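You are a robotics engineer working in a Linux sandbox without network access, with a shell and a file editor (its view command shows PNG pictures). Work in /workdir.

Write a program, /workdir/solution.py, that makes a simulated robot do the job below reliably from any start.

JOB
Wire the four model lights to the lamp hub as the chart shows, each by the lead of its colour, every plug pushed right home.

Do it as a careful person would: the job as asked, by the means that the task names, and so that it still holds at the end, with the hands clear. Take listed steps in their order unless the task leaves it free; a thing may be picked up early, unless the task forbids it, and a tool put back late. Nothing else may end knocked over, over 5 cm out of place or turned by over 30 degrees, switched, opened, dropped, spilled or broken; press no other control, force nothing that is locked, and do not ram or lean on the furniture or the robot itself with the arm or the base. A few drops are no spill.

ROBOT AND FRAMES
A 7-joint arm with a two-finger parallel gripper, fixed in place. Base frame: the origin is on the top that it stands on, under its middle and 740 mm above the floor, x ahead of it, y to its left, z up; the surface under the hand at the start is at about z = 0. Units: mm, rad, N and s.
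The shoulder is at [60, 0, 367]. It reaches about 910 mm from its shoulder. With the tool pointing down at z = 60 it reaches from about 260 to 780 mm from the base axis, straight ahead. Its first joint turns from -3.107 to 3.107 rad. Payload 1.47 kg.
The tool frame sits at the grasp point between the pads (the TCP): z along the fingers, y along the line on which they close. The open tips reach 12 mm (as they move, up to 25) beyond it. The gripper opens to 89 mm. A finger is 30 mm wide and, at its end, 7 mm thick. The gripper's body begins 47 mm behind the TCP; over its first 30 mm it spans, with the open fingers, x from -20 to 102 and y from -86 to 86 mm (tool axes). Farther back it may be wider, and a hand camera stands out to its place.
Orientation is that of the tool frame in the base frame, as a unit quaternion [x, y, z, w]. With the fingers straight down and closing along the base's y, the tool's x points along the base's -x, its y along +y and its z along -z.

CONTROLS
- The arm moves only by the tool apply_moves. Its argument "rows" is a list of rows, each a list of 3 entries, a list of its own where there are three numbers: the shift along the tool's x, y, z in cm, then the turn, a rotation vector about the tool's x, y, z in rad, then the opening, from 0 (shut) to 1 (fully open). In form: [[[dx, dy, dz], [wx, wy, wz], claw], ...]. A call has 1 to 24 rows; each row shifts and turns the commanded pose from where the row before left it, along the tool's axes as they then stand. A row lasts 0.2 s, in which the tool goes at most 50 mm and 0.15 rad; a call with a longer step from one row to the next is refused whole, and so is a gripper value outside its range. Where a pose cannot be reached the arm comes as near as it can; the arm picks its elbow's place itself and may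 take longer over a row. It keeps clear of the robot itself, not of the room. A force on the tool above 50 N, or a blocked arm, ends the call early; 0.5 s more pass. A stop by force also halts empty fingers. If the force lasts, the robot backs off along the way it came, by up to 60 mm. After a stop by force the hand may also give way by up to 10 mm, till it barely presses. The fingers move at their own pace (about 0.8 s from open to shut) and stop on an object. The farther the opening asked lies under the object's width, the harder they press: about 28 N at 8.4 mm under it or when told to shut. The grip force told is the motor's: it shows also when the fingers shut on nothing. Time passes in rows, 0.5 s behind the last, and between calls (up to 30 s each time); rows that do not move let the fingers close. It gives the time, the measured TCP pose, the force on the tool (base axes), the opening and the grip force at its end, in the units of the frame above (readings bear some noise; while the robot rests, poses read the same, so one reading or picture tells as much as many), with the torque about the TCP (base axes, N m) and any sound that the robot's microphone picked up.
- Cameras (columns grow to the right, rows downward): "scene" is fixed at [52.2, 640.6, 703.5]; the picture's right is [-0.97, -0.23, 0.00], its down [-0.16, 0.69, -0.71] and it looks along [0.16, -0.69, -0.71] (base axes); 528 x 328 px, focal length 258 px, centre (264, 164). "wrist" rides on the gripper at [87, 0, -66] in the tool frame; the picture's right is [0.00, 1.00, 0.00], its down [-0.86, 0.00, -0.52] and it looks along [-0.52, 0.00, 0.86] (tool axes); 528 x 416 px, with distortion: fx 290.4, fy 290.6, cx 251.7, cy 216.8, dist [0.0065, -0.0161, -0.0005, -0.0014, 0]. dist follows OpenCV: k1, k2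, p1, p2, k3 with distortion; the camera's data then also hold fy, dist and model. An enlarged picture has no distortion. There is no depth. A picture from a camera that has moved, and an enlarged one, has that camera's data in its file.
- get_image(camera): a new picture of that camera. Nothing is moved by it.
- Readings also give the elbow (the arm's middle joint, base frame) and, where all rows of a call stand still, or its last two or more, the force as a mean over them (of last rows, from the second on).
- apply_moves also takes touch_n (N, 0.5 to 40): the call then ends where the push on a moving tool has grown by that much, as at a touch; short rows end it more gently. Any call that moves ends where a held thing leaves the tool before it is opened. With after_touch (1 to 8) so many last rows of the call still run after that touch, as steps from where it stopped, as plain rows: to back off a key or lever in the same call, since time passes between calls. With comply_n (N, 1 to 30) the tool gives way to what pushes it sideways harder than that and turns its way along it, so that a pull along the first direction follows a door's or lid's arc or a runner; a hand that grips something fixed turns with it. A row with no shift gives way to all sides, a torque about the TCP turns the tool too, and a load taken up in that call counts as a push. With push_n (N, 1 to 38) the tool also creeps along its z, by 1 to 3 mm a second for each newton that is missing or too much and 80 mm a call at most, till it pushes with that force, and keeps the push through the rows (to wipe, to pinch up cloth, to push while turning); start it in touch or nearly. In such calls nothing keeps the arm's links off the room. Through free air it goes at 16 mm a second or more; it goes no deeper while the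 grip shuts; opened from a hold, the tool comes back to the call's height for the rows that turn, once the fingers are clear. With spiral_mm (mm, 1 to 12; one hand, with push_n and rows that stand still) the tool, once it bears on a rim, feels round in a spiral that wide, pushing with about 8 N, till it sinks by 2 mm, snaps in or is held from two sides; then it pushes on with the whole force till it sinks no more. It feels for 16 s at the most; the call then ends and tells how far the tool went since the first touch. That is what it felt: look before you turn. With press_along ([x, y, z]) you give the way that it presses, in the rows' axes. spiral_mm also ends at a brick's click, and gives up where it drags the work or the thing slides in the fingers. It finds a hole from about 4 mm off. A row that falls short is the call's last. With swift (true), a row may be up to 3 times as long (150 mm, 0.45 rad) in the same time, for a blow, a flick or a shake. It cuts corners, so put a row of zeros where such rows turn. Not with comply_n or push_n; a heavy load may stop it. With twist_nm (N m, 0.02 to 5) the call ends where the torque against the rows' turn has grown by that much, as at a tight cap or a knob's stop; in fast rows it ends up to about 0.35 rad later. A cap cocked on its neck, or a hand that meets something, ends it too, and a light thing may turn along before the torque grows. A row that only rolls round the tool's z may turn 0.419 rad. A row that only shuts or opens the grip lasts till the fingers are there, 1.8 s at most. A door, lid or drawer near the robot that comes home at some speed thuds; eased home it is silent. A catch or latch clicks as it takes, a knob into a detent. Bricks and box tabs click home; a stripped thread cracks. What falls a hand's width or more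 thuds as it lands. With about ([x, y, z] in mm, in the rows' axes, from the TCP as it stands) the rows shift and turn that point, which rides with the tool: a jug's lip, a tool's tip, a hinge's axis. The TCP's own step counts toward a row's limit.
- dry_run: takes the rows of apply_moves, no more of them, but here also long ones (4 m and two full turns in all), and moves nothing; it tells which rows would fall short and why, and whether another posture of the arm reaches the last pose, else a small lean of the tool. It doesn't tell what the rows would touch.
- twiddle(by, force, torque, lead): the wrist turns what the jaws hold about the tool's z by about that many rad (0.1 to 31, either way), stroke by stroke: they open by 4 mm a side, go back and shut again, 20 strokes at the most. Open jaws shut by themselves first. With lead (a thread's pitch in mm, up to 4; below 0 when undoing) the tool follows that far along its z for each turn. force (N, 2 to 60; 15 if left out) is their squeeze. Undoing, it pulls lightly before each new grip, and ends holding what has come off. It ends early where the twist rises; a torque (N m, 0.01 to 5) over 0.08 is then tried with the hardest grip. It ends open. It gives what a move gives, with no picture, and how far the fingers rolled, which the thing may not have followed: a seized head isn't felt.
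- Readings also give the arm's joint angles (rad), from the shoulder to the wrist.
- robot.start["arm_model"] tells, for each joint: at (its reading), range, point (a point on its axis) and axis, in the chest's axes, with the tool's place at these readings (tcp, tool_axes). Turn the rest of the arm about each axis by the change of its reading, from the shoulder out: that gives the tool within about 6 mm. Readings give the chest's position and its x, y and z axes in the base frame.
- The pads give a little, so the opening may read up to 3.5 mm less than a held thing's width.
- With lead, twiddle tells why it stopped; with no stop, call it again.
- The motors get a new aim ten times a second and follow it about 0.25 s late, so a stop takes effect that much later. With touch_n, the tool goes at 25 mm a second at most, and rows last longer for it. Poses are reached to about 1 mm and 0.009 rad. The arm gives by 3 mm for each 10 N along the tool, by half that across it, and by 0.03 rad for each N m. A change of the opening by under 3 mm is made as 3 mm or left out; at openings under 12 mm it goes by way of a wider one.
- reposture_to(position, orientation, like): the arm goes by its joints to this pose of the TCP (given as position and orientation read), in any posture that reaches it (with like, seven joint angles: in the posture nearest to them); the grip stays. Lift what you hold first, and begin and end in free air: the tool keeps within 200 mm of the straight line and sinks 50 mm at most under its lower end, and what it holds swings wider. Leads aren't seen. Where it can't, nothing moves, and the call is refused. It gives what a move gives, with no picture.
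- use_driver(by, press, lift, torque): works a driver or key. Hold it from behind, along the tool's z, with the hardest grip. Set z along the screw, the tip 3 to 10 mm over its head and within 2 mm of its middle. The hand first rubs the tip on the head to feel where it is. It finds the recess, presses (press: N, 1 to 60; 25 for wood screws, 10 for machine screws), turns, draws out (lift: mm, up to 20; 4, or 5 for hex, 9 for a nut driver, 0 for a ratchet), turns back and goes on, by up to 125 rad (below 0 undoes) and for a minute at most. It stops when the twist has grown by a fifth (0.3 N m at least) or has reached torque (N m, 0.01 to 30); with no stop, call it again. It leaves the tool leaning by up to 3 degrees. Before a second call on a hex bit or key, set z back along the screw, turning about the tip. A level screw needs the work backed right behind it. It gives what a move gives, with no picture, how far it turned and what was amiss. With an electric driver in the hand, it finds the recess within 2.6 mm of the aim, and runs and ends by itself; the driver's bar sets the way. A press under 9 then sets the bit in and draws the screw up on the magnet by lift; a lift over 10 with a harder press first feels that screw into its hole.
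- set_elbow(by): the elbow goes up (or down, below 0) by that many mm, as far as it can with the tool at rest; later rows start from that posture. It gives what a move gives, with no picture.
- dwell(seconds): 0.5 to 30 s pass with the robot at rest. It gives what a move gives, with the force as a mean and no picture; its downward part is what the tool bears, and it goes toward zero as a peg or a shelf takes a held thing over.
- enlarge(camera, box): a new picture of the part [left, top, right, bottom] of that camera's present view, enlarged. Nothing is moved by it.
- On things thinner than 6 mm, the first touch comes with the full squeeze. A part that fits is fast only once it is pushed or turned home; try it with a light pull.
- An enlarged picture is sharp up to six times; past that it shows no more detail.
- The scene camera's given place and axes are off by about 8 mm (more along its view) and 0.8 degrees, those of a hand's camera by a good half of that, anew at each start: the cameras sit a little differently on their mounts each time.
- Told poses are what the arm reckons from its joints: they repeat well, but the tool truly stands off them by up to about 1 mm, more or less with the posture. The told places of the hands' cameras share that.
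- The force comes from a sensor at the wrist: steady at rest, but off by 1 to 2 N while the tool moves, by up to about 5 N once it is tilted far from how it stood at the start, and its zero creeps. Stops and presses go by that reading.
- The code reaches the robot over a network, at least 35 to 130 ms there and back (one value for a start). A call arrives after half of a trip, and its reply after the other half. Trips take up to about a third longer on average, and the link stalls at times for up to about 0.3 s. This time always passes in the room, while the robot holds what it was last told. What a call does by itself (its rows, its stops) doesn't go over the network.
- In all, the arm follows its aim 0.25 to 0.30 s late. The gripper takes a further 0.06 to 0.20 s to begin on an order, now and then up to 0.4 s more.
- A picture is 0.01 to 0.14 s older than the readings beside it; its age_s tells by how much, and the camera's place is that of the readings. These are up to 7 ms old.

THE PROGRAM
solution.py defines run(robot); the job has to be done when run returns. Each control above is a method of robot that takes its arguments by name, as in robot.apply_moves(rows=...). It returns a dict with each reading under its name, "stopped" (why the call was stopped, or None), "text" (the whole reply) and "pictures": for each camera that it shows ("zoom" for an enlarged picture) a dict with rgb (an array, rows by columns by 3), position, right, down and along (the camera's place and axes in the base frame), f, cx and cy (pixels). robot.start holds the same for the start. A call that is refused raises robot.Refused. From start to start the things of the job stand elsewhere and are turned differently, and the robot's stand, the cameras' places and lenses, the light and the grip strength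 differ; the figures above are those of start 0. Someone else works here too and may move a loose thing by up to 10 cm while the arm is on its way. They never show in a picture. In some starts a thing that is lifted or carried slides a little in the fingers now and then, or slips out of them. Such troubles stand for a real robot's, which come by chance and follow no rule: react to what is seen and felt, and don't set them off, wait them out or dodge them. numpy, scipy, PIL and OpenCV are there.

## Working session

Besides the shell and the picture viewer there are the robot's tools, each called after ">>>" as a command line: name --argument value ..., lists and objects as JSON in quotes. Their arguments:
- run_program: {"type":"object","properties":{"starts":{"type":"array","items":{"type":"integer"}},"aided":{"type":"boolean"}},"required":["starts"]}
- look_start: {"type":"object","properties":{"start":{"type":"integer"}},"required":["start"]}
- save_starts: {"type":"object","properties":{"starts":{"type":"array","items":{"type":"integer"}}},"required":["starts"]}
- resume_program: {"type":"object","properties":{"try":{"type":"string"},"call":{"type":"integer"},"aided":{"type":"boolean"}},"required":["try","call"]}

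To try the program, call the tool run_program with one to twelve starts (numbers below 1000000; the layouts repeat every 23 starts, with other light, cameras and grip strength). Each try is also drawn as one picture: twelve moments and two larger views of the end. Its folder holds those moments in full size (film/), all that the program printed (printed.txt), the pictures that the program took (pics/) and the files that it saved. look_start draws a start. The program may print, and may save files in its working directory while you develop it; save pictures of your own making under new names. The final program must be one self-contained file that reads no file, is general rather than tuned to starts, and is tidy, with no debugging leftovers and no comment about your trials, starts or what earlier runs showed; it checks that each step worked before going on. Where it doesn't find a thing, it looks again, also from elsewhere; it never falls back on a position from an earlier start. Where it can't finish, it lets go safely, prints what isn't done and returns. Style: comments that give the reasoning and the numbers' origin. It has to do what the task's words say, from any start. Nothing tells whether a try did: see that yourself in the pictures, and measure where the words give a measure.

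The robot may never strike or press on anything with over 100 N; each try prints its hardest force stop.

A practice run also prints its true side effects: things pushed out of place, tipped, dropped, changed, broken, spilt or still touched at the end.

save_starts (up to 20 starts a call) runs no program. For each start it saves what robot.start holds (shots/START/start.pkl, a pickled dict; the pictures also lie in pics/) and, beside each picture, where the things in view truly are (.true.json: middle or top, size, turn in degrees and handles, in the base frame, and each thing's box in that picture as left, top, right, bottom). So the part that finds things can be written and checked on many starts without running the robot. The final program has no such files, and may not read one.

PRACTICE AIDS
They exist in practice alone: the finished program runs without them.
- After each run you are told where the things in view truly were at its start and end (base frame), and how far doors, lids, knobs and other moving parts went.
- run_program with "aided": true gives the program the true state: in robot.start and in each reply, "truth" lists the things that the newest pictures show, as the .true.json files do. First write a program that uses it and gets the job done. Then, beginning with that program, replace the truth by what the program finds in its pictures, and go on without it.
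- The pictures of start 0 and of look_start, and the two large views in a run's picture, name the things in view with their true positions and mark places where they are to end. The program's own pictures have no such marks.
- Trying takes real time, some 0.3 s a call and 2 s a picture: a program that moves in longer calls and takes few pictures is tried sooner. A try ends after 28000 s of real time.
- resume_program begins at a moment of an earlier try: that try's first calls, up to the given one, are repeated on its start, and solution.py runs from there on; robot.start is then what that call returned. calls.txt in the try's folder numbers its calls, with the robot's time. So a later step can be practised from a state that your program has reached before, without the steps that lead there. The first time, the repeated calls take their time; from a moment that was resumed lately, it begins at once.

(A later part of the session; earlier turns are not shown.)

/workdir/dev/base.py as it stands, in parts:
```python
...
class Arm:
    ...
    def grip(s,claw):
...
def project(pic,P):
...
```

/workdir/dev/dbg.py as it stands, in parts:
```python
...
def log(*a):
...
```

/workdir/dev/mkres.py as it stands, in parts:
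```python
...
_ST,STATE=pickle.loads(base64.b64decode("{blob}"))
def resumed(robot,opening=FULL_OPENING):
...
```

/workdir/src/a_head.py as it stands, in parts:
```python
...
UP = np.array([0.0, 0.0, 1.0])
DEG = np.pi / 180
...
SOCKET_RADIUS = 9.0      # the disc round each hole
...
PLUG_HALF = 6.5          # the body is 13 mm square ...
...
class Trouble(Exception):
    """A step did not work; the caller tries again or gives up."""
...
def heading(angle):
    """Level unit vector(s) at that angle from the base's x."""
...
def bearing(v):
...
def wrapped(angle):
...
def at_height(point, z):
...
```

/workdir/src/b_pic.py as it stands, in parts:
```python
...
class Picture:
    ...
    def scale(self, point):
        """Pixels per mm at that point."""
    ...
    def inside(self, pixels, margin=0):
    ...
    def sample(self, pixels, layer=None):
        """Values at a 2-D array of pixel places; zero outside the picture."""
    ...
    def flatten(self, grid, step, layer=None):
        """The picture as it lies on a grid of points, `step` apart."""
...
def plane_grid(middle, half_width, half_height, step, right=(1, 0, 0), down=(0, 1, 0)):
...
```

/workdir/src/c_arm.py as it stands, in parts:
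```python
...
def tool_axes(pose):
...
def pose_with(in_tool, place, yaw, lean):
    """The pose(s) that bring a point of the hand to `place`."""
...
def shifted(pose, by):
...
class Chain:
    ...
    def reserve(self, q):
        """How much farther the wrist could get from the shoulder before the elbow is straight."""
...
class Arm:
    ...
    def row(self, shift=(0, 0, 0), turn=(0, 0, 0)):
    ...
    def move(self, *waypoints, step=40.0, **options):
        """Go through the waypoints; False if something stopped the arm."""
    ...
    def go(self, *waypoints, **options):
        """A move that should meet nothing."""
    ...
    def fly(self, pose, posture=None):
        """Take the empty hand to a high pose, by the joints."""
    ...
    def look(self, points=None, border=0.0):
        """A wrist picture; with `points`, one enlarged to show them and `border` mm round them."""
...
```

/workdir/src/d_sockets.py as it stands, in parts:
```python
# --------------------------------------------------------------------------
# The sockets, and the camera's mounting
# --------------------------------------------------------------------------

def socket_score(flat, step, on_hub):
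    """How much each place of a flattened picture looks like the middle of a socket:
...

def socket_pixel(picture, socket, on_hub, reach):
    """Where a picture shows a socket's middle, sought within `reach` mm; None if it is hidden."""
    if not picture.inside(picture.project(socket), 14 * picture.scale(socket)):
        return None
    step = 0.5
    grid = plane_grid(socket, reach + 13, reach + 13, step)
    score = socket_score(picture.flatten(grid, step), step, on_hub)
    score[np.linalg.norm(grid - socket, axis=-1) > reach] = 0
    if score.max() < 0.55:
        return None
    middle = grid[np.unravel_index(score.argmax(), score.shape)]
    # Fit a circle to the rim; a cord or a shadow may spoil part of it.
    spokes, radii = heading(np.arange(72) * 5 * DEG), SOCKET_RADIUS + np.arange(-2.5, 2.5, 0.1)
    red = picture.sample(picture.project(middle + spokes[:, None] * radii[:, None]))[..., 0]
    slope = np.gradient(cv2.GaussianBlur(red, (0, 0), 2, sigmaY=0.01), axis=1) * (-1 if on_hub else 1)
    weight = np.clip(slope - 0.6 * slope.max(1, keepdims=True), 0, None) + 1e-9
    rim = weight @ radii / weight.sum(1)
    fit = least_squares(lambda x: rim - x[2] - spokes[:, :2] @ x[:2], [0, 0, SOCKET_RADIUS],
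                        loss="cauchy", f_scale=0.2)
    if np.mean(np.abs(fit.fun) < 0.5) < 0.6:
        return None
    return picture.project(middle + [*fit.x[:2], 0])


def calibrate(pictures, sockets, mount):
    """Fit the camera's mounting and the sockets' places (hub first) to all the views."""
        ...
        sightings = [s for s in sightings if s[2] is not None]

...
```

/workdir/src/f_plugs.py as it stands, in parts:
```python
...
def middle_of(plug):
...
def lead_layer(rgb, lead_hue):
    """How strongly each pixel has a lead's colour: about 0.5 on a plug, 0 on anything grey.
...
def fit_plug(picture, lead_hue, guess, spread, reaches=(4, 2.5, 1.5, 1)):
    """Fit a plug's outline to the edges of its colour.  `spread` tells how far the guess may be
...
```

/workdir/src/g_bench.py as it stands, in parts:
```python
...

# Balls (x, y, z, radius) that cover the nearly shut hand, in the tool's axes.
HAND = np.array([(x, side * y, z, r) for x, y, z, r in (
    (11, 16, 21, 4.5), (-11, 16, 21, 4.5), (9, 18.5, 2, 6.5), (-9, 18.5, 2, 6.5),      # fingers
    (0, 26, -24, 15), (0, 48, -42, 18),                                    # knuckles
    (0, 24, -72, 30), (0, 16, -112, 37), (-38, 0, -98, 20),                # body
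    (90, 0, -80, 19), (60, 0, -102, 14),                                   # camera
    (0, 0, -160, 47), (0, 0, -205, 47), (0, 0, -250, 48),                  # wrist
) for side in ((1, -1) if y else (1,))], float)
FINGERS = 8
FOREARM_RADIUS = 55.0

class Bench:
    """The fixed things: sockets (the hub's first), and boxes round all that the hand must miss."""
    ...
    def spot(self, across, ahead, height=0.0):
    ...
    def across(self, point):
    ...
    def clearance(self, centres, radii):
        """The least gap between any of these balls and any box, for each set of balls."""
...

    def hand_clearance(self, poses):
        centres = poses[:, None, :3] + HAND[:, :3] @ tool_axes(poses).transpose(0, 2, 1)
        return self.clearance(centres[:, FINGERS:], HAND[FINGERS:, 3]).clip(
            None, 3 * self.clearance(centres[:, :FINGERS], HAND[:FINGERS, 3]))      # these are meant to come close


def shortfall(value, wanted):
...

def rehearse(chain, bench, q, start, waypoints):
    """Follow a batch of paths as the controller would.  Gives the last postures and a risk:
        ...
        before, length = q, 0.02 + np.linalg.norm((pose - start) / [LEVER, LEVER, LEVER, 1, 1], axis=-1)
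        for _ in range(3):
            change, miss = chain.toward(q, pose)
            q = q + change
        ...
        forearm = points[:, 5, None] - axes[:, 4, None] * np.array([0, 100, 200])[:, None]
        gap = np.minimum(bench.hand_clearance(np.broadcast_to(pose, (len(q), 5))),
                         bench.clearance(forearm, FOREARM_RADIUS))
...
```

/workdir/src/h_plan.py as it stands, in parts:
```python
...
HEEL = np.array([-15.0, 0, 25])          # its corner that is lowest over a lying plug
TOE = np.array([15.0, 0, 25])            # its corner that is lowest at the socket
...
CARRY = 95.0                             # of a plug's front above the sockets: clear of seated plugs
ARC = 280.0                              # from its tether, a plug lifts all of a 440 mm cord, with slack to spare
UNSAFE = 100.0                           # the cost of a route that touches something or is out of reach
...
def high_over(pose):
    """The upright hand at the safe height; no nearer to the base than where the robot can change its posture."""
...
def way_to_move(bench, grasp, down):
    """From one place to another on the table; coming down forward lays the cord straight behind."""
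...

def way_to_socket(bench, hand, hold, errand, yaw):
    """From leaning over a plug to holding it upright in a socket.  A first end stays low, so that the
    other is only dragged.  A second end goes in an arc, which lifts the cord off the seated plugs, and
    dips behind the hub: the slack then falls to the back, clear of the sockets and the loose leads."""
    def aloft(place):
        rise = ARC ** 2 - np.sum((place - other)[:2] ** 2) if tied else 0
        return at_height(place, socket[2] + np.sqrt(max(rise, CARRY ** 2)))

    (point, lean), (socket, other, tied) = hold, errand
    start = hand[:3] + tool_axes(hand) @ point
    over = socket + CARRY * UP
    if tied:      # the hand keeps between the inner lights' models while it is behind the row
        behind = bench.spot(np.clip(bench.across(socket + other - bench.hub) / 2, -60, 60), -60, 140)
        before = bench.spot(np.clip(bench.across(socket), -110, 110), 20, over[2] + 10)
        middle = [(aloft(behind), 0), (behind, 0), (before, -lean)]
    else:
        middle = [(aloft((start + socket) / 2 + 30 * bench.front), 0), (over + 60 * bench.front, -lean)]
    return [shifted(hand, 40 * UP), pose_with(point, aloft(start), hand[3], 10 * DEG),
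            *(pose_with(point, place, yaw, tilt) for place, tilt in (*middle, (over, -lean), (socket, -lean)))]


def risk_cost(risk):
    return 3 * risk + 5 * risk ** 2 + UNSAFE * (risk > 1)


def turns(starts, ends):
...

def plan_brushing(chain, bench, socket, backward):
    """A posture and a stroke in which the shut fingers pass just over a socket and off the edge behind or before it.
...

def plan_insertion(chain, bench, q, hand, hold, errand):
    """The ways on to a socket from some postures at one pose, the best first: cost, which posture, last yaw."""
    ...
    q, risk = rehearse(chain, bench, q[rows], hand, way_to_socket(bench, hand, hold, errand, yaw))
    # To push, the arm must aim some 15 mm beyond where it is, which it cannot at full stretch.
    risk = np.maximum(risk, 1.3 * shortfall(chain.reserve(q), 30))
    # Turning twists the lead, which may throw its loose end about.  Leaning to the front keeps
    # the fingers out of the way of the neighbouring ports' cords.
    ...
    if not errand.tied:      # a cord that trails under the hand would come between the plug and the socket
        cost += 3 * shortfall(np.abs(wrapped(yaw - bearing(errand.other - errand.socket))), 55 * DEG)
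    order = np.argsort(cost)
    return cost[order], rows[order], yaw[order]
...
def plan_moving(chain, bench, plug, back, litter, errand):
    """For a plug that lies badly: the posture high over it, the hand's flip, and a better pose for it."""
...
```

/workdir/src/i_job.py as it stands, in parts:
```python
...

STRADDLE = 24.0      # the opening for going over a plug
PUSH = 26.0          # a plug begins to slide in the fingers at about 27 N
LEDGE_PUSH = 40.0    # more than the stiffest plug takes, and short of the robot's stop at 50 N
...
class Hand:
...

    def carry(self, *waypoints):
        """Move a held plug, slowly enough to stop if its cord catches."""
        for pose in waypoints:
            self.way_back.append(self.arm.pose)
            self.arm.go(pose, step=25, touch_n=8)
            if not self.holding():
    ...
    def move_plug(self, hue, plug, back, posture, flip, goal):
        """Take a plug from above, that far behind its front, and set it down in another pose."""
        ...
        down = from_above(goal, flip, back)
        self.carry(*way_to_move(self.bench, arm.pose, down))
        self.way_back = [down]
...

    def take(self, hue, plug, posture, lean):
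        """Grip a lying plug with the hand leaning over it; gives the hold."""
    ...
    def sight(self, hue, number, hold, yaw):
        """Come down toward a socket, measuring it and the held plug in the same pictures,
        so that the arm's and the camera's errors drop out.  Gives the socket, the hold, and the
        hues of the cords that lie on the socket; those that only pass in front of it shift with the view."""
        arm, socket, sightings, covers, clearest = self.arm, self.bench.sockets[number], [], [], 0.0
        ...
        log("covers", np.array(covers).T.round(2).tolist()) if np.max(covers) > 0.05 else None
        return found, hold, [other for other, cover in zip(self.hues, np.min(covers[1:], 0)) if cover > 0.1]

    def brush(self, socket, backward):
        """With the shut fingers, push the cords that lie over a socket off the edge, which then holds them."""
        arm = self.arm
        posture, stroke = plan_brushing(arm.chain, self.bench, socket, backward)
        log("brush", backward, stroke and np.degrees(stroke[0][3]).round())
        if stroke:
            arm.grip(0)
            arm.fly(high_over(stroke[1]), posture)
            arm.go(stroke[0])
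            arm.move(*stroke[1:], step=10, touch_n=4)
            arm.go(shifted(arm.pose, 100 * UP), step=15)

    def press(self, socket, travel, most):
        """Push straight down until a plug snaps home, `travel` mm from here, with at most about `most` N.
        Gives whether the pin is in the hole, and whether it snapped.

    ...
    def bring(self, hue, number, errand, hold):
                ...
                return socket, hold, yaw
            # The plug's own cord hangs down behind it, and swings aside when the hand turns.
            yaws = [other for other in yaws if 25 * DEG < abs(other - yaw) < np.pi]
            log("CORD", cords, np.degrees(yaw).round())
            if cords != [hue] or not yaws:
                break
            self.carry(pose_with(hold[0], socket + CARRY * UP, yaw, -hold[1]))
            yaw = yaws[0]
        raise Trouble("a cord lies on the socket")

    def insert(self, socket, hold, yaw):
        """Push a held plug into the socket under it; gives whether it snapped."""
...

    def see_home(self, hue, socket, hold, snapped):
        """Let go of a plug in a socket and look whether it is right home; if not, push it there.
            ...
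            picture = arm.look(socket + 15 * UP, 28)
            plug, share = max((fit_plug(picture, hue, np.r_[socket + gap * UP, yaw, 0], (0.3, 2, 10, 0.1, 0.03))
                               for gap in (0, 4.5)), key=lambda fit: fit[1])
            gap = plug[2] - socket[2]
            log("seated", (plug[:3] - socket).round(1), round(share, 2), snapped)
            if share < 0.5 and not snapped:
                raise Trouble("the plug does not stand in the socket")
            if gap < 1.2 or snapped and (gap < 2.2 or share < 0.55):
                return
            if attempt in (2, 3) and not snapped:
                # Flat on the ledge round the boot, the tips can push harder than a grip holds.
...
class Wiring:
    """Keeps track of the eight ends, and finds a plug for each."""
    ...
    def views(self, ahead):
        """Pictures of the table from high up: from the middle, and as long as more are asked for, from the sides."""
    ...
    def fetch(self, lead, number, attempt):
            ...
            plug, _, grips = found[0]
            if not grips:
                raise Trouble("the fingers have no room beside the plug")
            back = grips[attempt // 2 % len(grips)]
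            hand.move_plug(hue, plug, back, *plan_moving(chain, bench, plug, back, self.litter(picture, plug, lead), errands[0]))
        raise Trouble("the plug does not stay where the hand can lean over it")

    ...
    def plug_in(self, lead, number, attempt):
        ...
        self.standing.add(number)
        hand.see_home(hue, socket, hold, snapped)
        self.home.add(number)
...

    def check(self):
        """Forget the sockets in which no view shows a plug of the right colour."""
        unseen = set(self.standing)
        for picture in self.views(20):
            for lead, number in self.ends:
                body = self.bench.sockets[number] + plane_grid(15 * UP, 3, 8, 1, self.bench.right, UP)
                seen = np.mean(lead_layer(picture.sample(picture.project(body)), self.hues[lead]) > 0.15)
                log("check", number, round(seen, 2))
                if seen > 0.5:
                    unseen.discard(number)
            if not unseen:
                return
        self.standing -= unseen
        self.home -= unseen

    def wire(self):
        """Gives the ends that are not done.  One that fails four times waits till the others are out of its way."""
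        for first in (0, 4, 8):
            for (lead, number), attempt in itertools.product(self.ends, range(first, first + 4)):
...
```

```bash
cd /workdir && python3 - <<'EOF'
def sub(p,*pairs):
    s=open(p).read()
    for a,b in pairs:
        assert s.count(a)==1,(p,a,s.count(a))
        s=s.replace(a,b)
    open(p,'w').write(s)
def between(p,a,b,new):
    s=open(p).read(); i=s.index(a); j=s.index(b,i); open(p,'w').write(s[:i]+new+s[j:])

sub('src/g_bench.py',
('''# Balls (x, y, z, radius) that cover the nearly shut hand, in the tool's axes.
HAND = np.array([(x, side * y, z, r) for x, y, z, r in (
    (11, 16, 21, 4.5), (-11, 16, 21, 4.5), (9, 18.5, 2, 6.5), (-9, 18.5, 2, 6.5),      # fingers
    (0, 26, -24, 15), (0, 48, -42, 18),                                    # knuckles
    (0, 24, -72, 30), (0, 16, -112, 37), (-38, 0, -98, 20),                # body
    (90, 0, -80, 19), (60, 0, -102, 14),                                   # camera
    (0, 0, -160, 47), (0, 0, -205, 47), (0, 0, -250, 48),                  # wrist
) for side in ((1, -1) if y else (1,))], float)
FINGERS = 8
''','''def hand_balls(opening):
    """Balls (x, y, z, radius) that cover the nearly shut hand, in the tool's axes."""
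    pad = opening / 2
    balls = ((11, pad + 4, 21, 4.5), (-11, pad + 4, 21, 4.5),               # fingertips
             (9, pad + 6.5, 2, 6.5), (-9, pad + 6.5, 2, 6.5),               # fingers
             (0, pad + 14, -24, 15), (0, 48, -42, 18),                      # knuckles
             (0, 24, -72, 30), (0, 16, -112, 37), (-38, 0, -98, 20),        # body
             (90, 0, -80, 19), (60, 0, -102, 14),                           # camera
             (0, 0, -160, 47), (0, 0, -205, 47), (0, 0, -250, 48))          # wrist
    return np.array([(x, side * y, z, r) for x, y, z, r in balls for side in ((1, -1) if y else (1,))], float)


STRADDLE = 24.0      # the opening for going over a plug
HAND, SHUT_HAND = hand_balls(STRADDLE), hand_balls(0)
FINGERS = 8          # so many of the balls are the fingers'
'''),
('''    def hand_clearance(self, poses):
        centres = poses[:, None, :3] + HAND[:, :3] @ tool_axes(poses).transpose(0, 2, 1)
        return self.clearance(centres[:, FINGERS:], HAND[FINGERS:, 3]).clip(
            None, 3 * self.clearance(centres[:, :FINGERS], HAND[:FINGERS, 3]))      # these are meant to come close
''','''    def hand_clearance(self, poses, balls=HAND):
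        centres = poses[:, None, :3] + balls[:, :3] @ tool_axes(poses).transpose(0, 2, 1)
        return self.clearance(centres[:, FINGERS:], balls[FINGERS:, 3]).clip(
            None, 3 * self.clearance(centres[:, :FINGERS], balls[:FINGERS, 3]))      # these are meant to come close
'''),
('def rehearse(chain, bench, q, start, waypoints):','def rehearse(chain, bench, q, start, waypoints, balls=HAND):'),
('bench.hand_clearance(np.broadcast_to(pose, (len(q), 5))),','bench.hand_clearance(np.broadcast_to(pose, (len(q), 5)), balls),'))
s=open('src/g_bench.py').read().replace('# --------------------------------------------------------------------------\n\ndef hand_balls','# --------------------------------------------------------------------------\n\ndef hand_balls'); open('src/g_bench.py','w').write(s)

between('src/h_plan.py','def way_to_socket','def risk_cost','''def way_to_socket(bench, hand, hold, errand, yaw):
    """From leaning over a plug to holding it upright in a socket.  A first end stays low, so that the
    other is only dragged.  A second end goes in an arc, which lifts the cord off the seated plugs, and
    dips behind the hub: the slack then falls to the back, clear of the sockets and the loose leads."""
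    def aloft(place):
        rise = ARC ** 2 - np.sum((place - other)[:2] ** 2) if tied else 0
        return at_height(place, socket[2] + np.sqrt(max(rise, CARRY ** 2)))

    (point, lean), (socket, other, tied) = hold, errand
    start = hand[:3] + tool_axes(hand) @ point
    over = socket + CARRY * UP
    if tied:
        # The hand keeps between the inner lights' models while it is behind the row.  It faces the front
        # there, so that the cord keeps to one side of it; changing sides would take the cord under the plug.
        behind = bench.spot(np.clip(bench.across(socket + other - bench.hub) / 2, -60, 60), -60, 140)
        before = bench.spot(np.clip(bench.across(socket), -110, 110), 20, over[2] + 10)
        square = yaw + wrapped(bearing(bench.front) - yaw)
        middle = [(aloft(behind), square, 0), (behind, square, 0), (before, square, -lean)]
    else:
        middle = [(aloft((start + socket) / 2 + 30 * bench.front), yaw, 0), (over + 60 * bench.front, yaw, -lean)]
    stations = [(aloft(start), hand[3], 10 * DEG), *middle, (over, yaw, -lean), (socket, yaw, -lean)]
    return [shifted(hand, 40 * UP), *(pose_with(point, *station) for station in stations)]


''')
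between('src/h_plan.py','def plan_brushing','def plan_insertion','''def plan_stroke(chain, bench, corner, start, length, lean):
    """A posture and a level stroke that take a corner of the shut fingers from `start` that far to the front."""
    plans = [(UNSAFE, None, None)]
    for turn in np.array([0, 30, -30, 60, -60]) * DEG:
        first = pose_with(corner, start, bearing(bench.front) + turn, lean)
        stroke = [shifted(first, 70 * UP), first, shifted(first, length * bench.front)]
        postures = chain.postures(high_over(first))
        if len(postures):
            _, risk = rehearse(chain, bench, postures, high_over(first), stroke, SHUT_HAND)
            costs = risk_cost(risk) + 0.3 * np.abs(postures[:, 2])
            plans.append((costs.min() + turn ** 2, postures[costs.argmin()], stroke))
    return min(plans, key=lambda plan: plan[0])[1:]


def pushing_risk(chain, q):
    """To push, the arm must aim some 15 mm beyond where it is, which it cannot at full stretch."""
    return 1.3 * shortfall(chain.reserve(q), 30)


def widest_yaws(chain, bench, q, hand, hold, socket):
    """The yaws, farthest to either side, to which the hand can turn over a socket and then go down; the nearer first."""
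    yaws = hand[3] + wrapped(bearing(bench.front) - hand[3]) + np.arange(-90, 91, 10) * DEG
    way = [pose_with(hold[0], socket + height * UP, yaws, -hold[1]) for height in (CARRY, 0)]
    q, risk = rehearse(chain, bench, np.tile(q, (len(yaws), 1)), hand, way)
    turns = yaws[np.maximum(risk, pushing_risk(chain, q)) < 0.45] - hand[3]
    return [hand[3] + turn for turn in sorted((turns.min(initial=0), turns.max(initial=0)), key=abs) if abs(turn) > 15 * DEG]


''')
sub('src/h_plan.py',
('''    # To push, the arm must aim some 15 mm beyond where it is, which it cannot at full stretch.
    risk = np.maximum(risk, 1.3 * shortfall(chain.reserve(q), 30))
''','''    risk = np.maximum(risk, pushing_risk(chain, q))
'''),
('''        cost += 3 * shortfall(np.abs(wrapped(yaw - bearing(errand.other - errand.socket))), 55 * DEG)
''','''        trail = bearing((hand[:3] + errand.other) / 2 - errand.socket)
        cost += 3 * shortfall(np.abs(wrapped(yaw - trail)), 65 * DEG)
'''))

sub('src/i_job.py',
('STRADDLE = 24.0      # the opening for going over a plug\n',''),
('''    def carry(self, *waypoints):
        """Move a held plug, slowly enough to stop if its cord catches."""''','''    def carry(self, *waypoints, tug=8):
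        """Move a held plug, slowly enough to stop at a tug if its cord catches.
        The force reads up to 5 N off while the hand tilts."""'''),
('self.arm.go(pose, step=25, touch_n=8)','self.arm.go(pose, step=25, touch_n=tug)'),
('self.carry(*way_to_move(self.bench, arm.pose, down))','self.carry(*way_to_move(self.bench, arm.pose, down), tug=4)'),
('''        so that the arm's and the camera's errors drop out.  Gives the socket, the hold, and the
        hues of the cords that lie on the socket; those that only pass in front of it shift with the view."""''',
'''        so that the arm's and the camera's errors drop out.
        Gives the socket, the hold, and whether the plug's own cord hangs in the way."""'''),
('''        return found, hold, [other for other, cover in zip(self.hues, np.min(covers[1:], 0)) if cover > 0.1]
''','''        own = np.equal(self.hues, hue)
        if np.min(covers[1:], 0)[~own].max() > 0.1:      # one that only passes in front of it shifts with the view
            raise Trouble("another lead's cord lies on the socket")
        return found, hold, covers[-1][own].max() > 0.1
'''))
between('src/i_job.py','    def brush(self','    def press(self','''    def brush(self, socket, backward):
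        """With the shut fingers, push the cords that lie over a socket off an edge, which then holds them.
        Leaning to the front keeps the hand's body away from the lights' models."""
        arm, bench = self.arm, self.bench
        ahead, length, lean = (75, -115, 0) if backward else (-11, 85, -20 * DEG)
        posture, stroke = plan_stroke(arm.chain, bench, TOE, socket + 1.2 * UP + ahead * bench.front, length, lean)
        log("brush", backward, stroke and np.degrees(stroke[0][3]).round())
        if stroke:
            arm.grip(0)
            arm.fly(high_over(stroke[1]), posture)
            arm.go(stroke[0])
            arm.move(*stroke[1:], step=10, touch_n=4)
            arm.go(shifted(arm.pose, 100 * UP), step=15)

''')
sub('src/i_job.py',('''    def take(self, hue''','''    def drag(self, plug):
        """Draw a plug that lies too near the row for a grip into the open, with the shut fingertips on its back."""
        arm, bench = self.arm, self.bench
        posture, stroke = plan_stroke(arm.chain, bench, HEEL, middle_of(plug) + PLUG_HALF * UP - 4 * bench.front, 70, 0)
        log("drag", stroke and np.degrees(stroke[0][3]).round())
        if not stroke:
            raise Trouble("the fingers have no room at the plug")
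        above, first, last = stroke
        arm.grip(0)
        arm.fly(high_over(first), posture)
        arm.go(above)
        arm.go(shifted(first, 10 * UP), step=8, touch_n=4)
        if not arm.move(shifted(first, -8 * UP), step=1, touch_n=2):
            arm.move(shifted(arm.pose, (last - first)[:3]), step=4, push_n=3)
        arm.go(shifted(arm.pose, 100 * UP), step=15)

    def take(self, hue'''))
between('src/i_job.py','''        for _ in range(3):
            socket, hold, cords''','    def insert(self','''        # The plug's own cord hangs down behind it, and swings aside when the hand turns.
        for yaw in [yaw, *widest_yaws(arm.chain, bench, arm.joints, arm.pose, hold, errand.socket)]:
            log("yaw", np.degrees(yaw).round())
            self.carry(*(pose_with(hold[0], errand.socket + CARRY * UP, angle, -hold[1]) for angle in (arm.yaw, yaw)))
            socket, hold, in_the_way = self.sight(hue, number, hold, yaw)
            if not in_the_way:
                return socket, hold, yaw
        raise Trouble("the plug's cord hangs over the socket")

''')
sub('src/i_job.py',
('''            if not grips:
                raise Trouble("the fingers have no room beside the plug")
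            back = grips[attempt // 2 % len(grips)]
            hand.move_plug(hue, plug, back, *plan_moving(chain, bench, plug, back, self.litter(picture, plug, lead), errands[0]))
''','''            if grips:
                back, litter = grips[attempt // 2 % len(grips)], self.litter(picture, plug, lead)
                hand.move_plug(hue, plug, back, *plan_moving(chain, bench, plug, back, litter, errands[0]))
            else:
                hand.drag(plug)
'''))
between('src/i_job.py','    def check(self','    def wire(self','''    def check(self):
        """Forget the sockets in which no view shows a plug of the right colour."""
        unseen = set(self.standing)
        for _ in self.views(20):
            for lead, number in self.ends:
                if number in unseen:
                    body = self.bench.sockets[number] + plane_grid(15 * UP, 3, 8, 1, self.bench.right, UP)
                    picture = self.arm.look(body, 30)
                    seen = np.mean(lead_layer(picture.sample(picture.project(body)), self.hues[lead]) > 0.15)
                    log("check", number, round(seen, 2))
                    if seen > 0.6:
                        unseen.discard(number)
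            if not unseen:
                return
        self.standing -= unseen
        self.home -= unseen

''')

between('src/d_sockets.py','def socket_pixel','def calibrate','''def fit_rim(picture, middle, on_hub, angles, reach):
    """Fit a circle to a socket's rim, sought within `reach` mm at these angles round a rough middle.
    Gives the middle, and the share of the rim that fits; a cord or a shadow may spoil part of it."""
    spokes, radii = heading(angles), SOCKET_RADIUS + np.arange(-reach, reach, 0.1)
    red = picture.sample(picture.project(middle + spokes[:, None] * radii[:, None]))[..., 0]
    slope = np.gradient(cv2.GaussianBlur(red, (0, 0), 2, sigmaY=0.01), axis=1) * (-1 if on_hub else 1)
    weight = np.clip(slope - 0.6 * slope.max(1, keepdims=True), 0, None) + 1e-9
    rim = weight @ radii / weight.sum(1)
    fit = least_squares(lambda x: rim - x[2] - spokes[:, :2] @ x[:2], [0, 0, SOCKET_RADIUS],
                        loss="cauchy", f_scale=0.2)
    log("rim", fit.x.round(2), np.mean(np.abs(fit.fun) < 0.5).round(2)) if len(angles) < 72 else None
    return middle + [*fit.x[:2], 0], np.mean(np.abs(fit.fun) < 0.5)


def socket_pixel(picture, socket, on_hub, reach):
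    """Where a picture shows a socket's middle, sought within `reach` mm; None if it is hidden."""
    if not picture.inside(picture.project(socket), 14 * picture.scale(socket)):
        return None
    step = 0.5
    grid = plane_grid(socket, reach + 13, reach + 13, step)
    score = socket_score(picture.flatten(grid, step), step, on_hub)
    score[np.linalg.norm(grid - socket, axis=-1) > reach] = 0
    if score.max() < 0.55:
        return None
    middle = grid[np.unravel_index(score.argmax(), score.shape)]
    middle, share = fit_rim(picture, middle, on_hub, np.arange(72) * 5 * DEG, 2.5)
    return picture.project(middle) if share >= 0.6 else None


''')
sub('src/i_job.py',
('def see_home(self, hue, socket, hold, snapped):','def see_home(self, hue, number, socket, hold, snapped):'),
('hand.see_home(hue, socket, hold, snapped)','hand.see_home(hue, number, socket, hold, snapped)'),
('''            plug, share = max((fit_plug(picture, hue, np.r_[socket + gap * UP, yaw, 0], (0.3, 2, 10, 0.1, 0.03))
                               for gap in (0, 4.5)), key=lambda fit: fit[1])
''','''            plug, share = max((fit_plug(picture, hue, np.r_[socket + gap * UP, yaw, 0], (0.3, 2, 10, 0.1, 0.03))
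                               for gap in (0, 4.5)), key=lambda fit: fit[1])
            log("old", (plug[:3] - socket).round(1), round(share, 2))
            # The near half of the rim shows in the same picture, which takes the arm's error out of the gap.
            middle, clear = fit_rim(picture, socket, number < 4, yaw + np.arange(-100, 101, 4) * DEG, 2)
            socket = middle if clear > 0.6 else socket
            plug, share = max((fit_plug(picture, hue, np.r_[socket + gap * UP, yaw, 0], (0.03, 2, 10, 0.1, 0.01))
                               for gap in (0, 4.5)), key=lambda fit: fit[1])
'''))
EOF
cat > dev/x10.py <<'EOF'
def run(robot):
    arm=resumed(robot,STATE[8])
    bench=Bench(STATE[2],STATE[3]); bench.standing|=STATE[6]
    w=Wiring(arm,bench,STATE[4],STATE[5]); w.home|=STATE[6]; w.hand.aim_error=STATE[7]
    print(w.wire())
EOF
python3 dev/mkres.py runs/036_start45 dev/x10.py runs/036_start45/state_506.pkl
```

```text
(no output)
```

>>> resume_program --try "036_start45" --call 506

```text
start 45: the program ran to its end; ended at 987 s after 122 calls; force stops 0; side effects: none; picture: runs/041_start45/film.png
truly, at the start (base frame, mm): blue lead middle [405.0, -7.0, 2.0]; blue plug middle [539.0, 12.0, 7.0], turned 159.0 degrees; blue plug middle [529.0, -35.0, 7.0], turned 80.0 degrees; red lead middle [318.0, 129.0, 2.0]; red plug middle [451.0, 103.0, 7.0], turned -27.0 degrees; red plug middle [426.0, 61.0, 7.0], turned -118.0 degrees; yellow lead middle [755.0, -14.0, 2.0]; yellow plug middle [626.0, 27.0, 7.0], turned 171.0 degrees; yellow plug middle [628.0, -22.0, 7.0], turned 20.0 degrees; green lead middle [708.0, 134.0, 2.0]; green plug middle [573.0, 137.0, 7.0], turned 109.0 degrees; green plug middle [588.0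, 90.0, 7.0], turned 126.0 degrees
truly, at the end (base frame, mm): blue lead middle [729.0, -129.0, 79.0]; blue plug middle [580.0, -105.0, 42.0], turned -111.0 degrees; blue plug middle [861.0, -106.0, 42.0], turned -45.0 degrees; red lead middle [610.0, -146.0, 43.0]; red plug middle [745.0, -106.0, 42.0], turned -91.0 degrees; red plug middle [500.0, -105.0, 42.0], turned -131.0 degrees; yellow lead middle [500.0, -148.0, 49.0]; yellow plug middle [375.0, -105.0, 42.0], turned 79.0 degrees; yellow plug middle [620.0, -105.0, 42.0], turned 135.0 degrees; green lead middle [433.0, -102.0, 60.0]; green plug middle [260.0, -105.0, 42.0], turned 70.0 degrees; green plug middle [540.0, -105.0, 42.0], turned 99.0 degrees; wiring chart middle [553.0, -306.0, 133.0], turned -179.0 degrees
TROUBLE 1 4 the arm fell short of a pose
[]
```

```bash
cd /workdir && cat runs/041_start45/log.txt | cut -c1-160
```

```text
[3] == 1 4
[13] loose [543. -36.   4.] [ 1. 88.] 1.0 True [193.7 175.9 217.6 161.1 243.2 270.2 149.7]
[13] plan [100.] None
[13] drag 89.0
[20] TROUBLE 1 4 the arm fell short of a pose
[24] == 1 4
[34] loose [548. -18.   4.] [15. 88.] 1.0 True [0.  0.3 0.3 0.8 1.3 2.3 2.2]
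[34] plan [100.] None
[34] moving 3.06 15 0 [543. 101.] [ 15. 109.]
[41] found [548.  -18.5   5.6] [15.7 89.4] 0.92 0.94
[56] loose [563.  41.   4.] [60. 90.] 1.0 True [0.  0.3 0.3 0.8 0.8 1.8 2.2]
[56] plan [4.3] 45
[63] found [561.8  40.8   8. ] [59.4 85.5] 0.99 0.94
[68] hold 0.3 13.2 [-0.4 -0.3  0.7] [ 7.3 -0.3 39.8] 40.6 0.98
[69] insert 1.21 [ 59. 139. 179.]
[75] yaw 139.0
[79] held [-0.  -0.2 -0. ] 0.82 3.1
[81] held [-0.   0.4  1.1] 0.98 3.9
[83] held [-0.  -0.2 -0.1] 0.84 4.9
[83] sight [ 0.9  3.2 -0.5] 3
[99] press 10.1:1/1 9.1:3/1 8.2:4/1 8.0:6/1 7.9:7/3 7.5:9/1 7.4:10/0 7.1:12/2 6.6:13/1 6.5:15/2 6.4:17/2 4.3:15/1 1.6:15/2S 1.6:17/2
[103] old [-0.6 -0.7  1. ] 1.0
[103] rim [ 0.39 -1.15  8.97] 1.0
[103] seated [-0.3 -0.3  0.8] 1.0 True
[111] check 0 1.0
[112] check 6 1.0
[113] check 3 1.0
[114] check 5 1.0
[115] check 2 1.0
[116] check 7 0.59
[117] check 1 1.0
[118] check 4 1.0
[122] check 7 0.65
```

```bash
cd /workdir && python3 dev/pic_at.py 041_start45 519 540 609 621-628
```

```text
150 32 11
```

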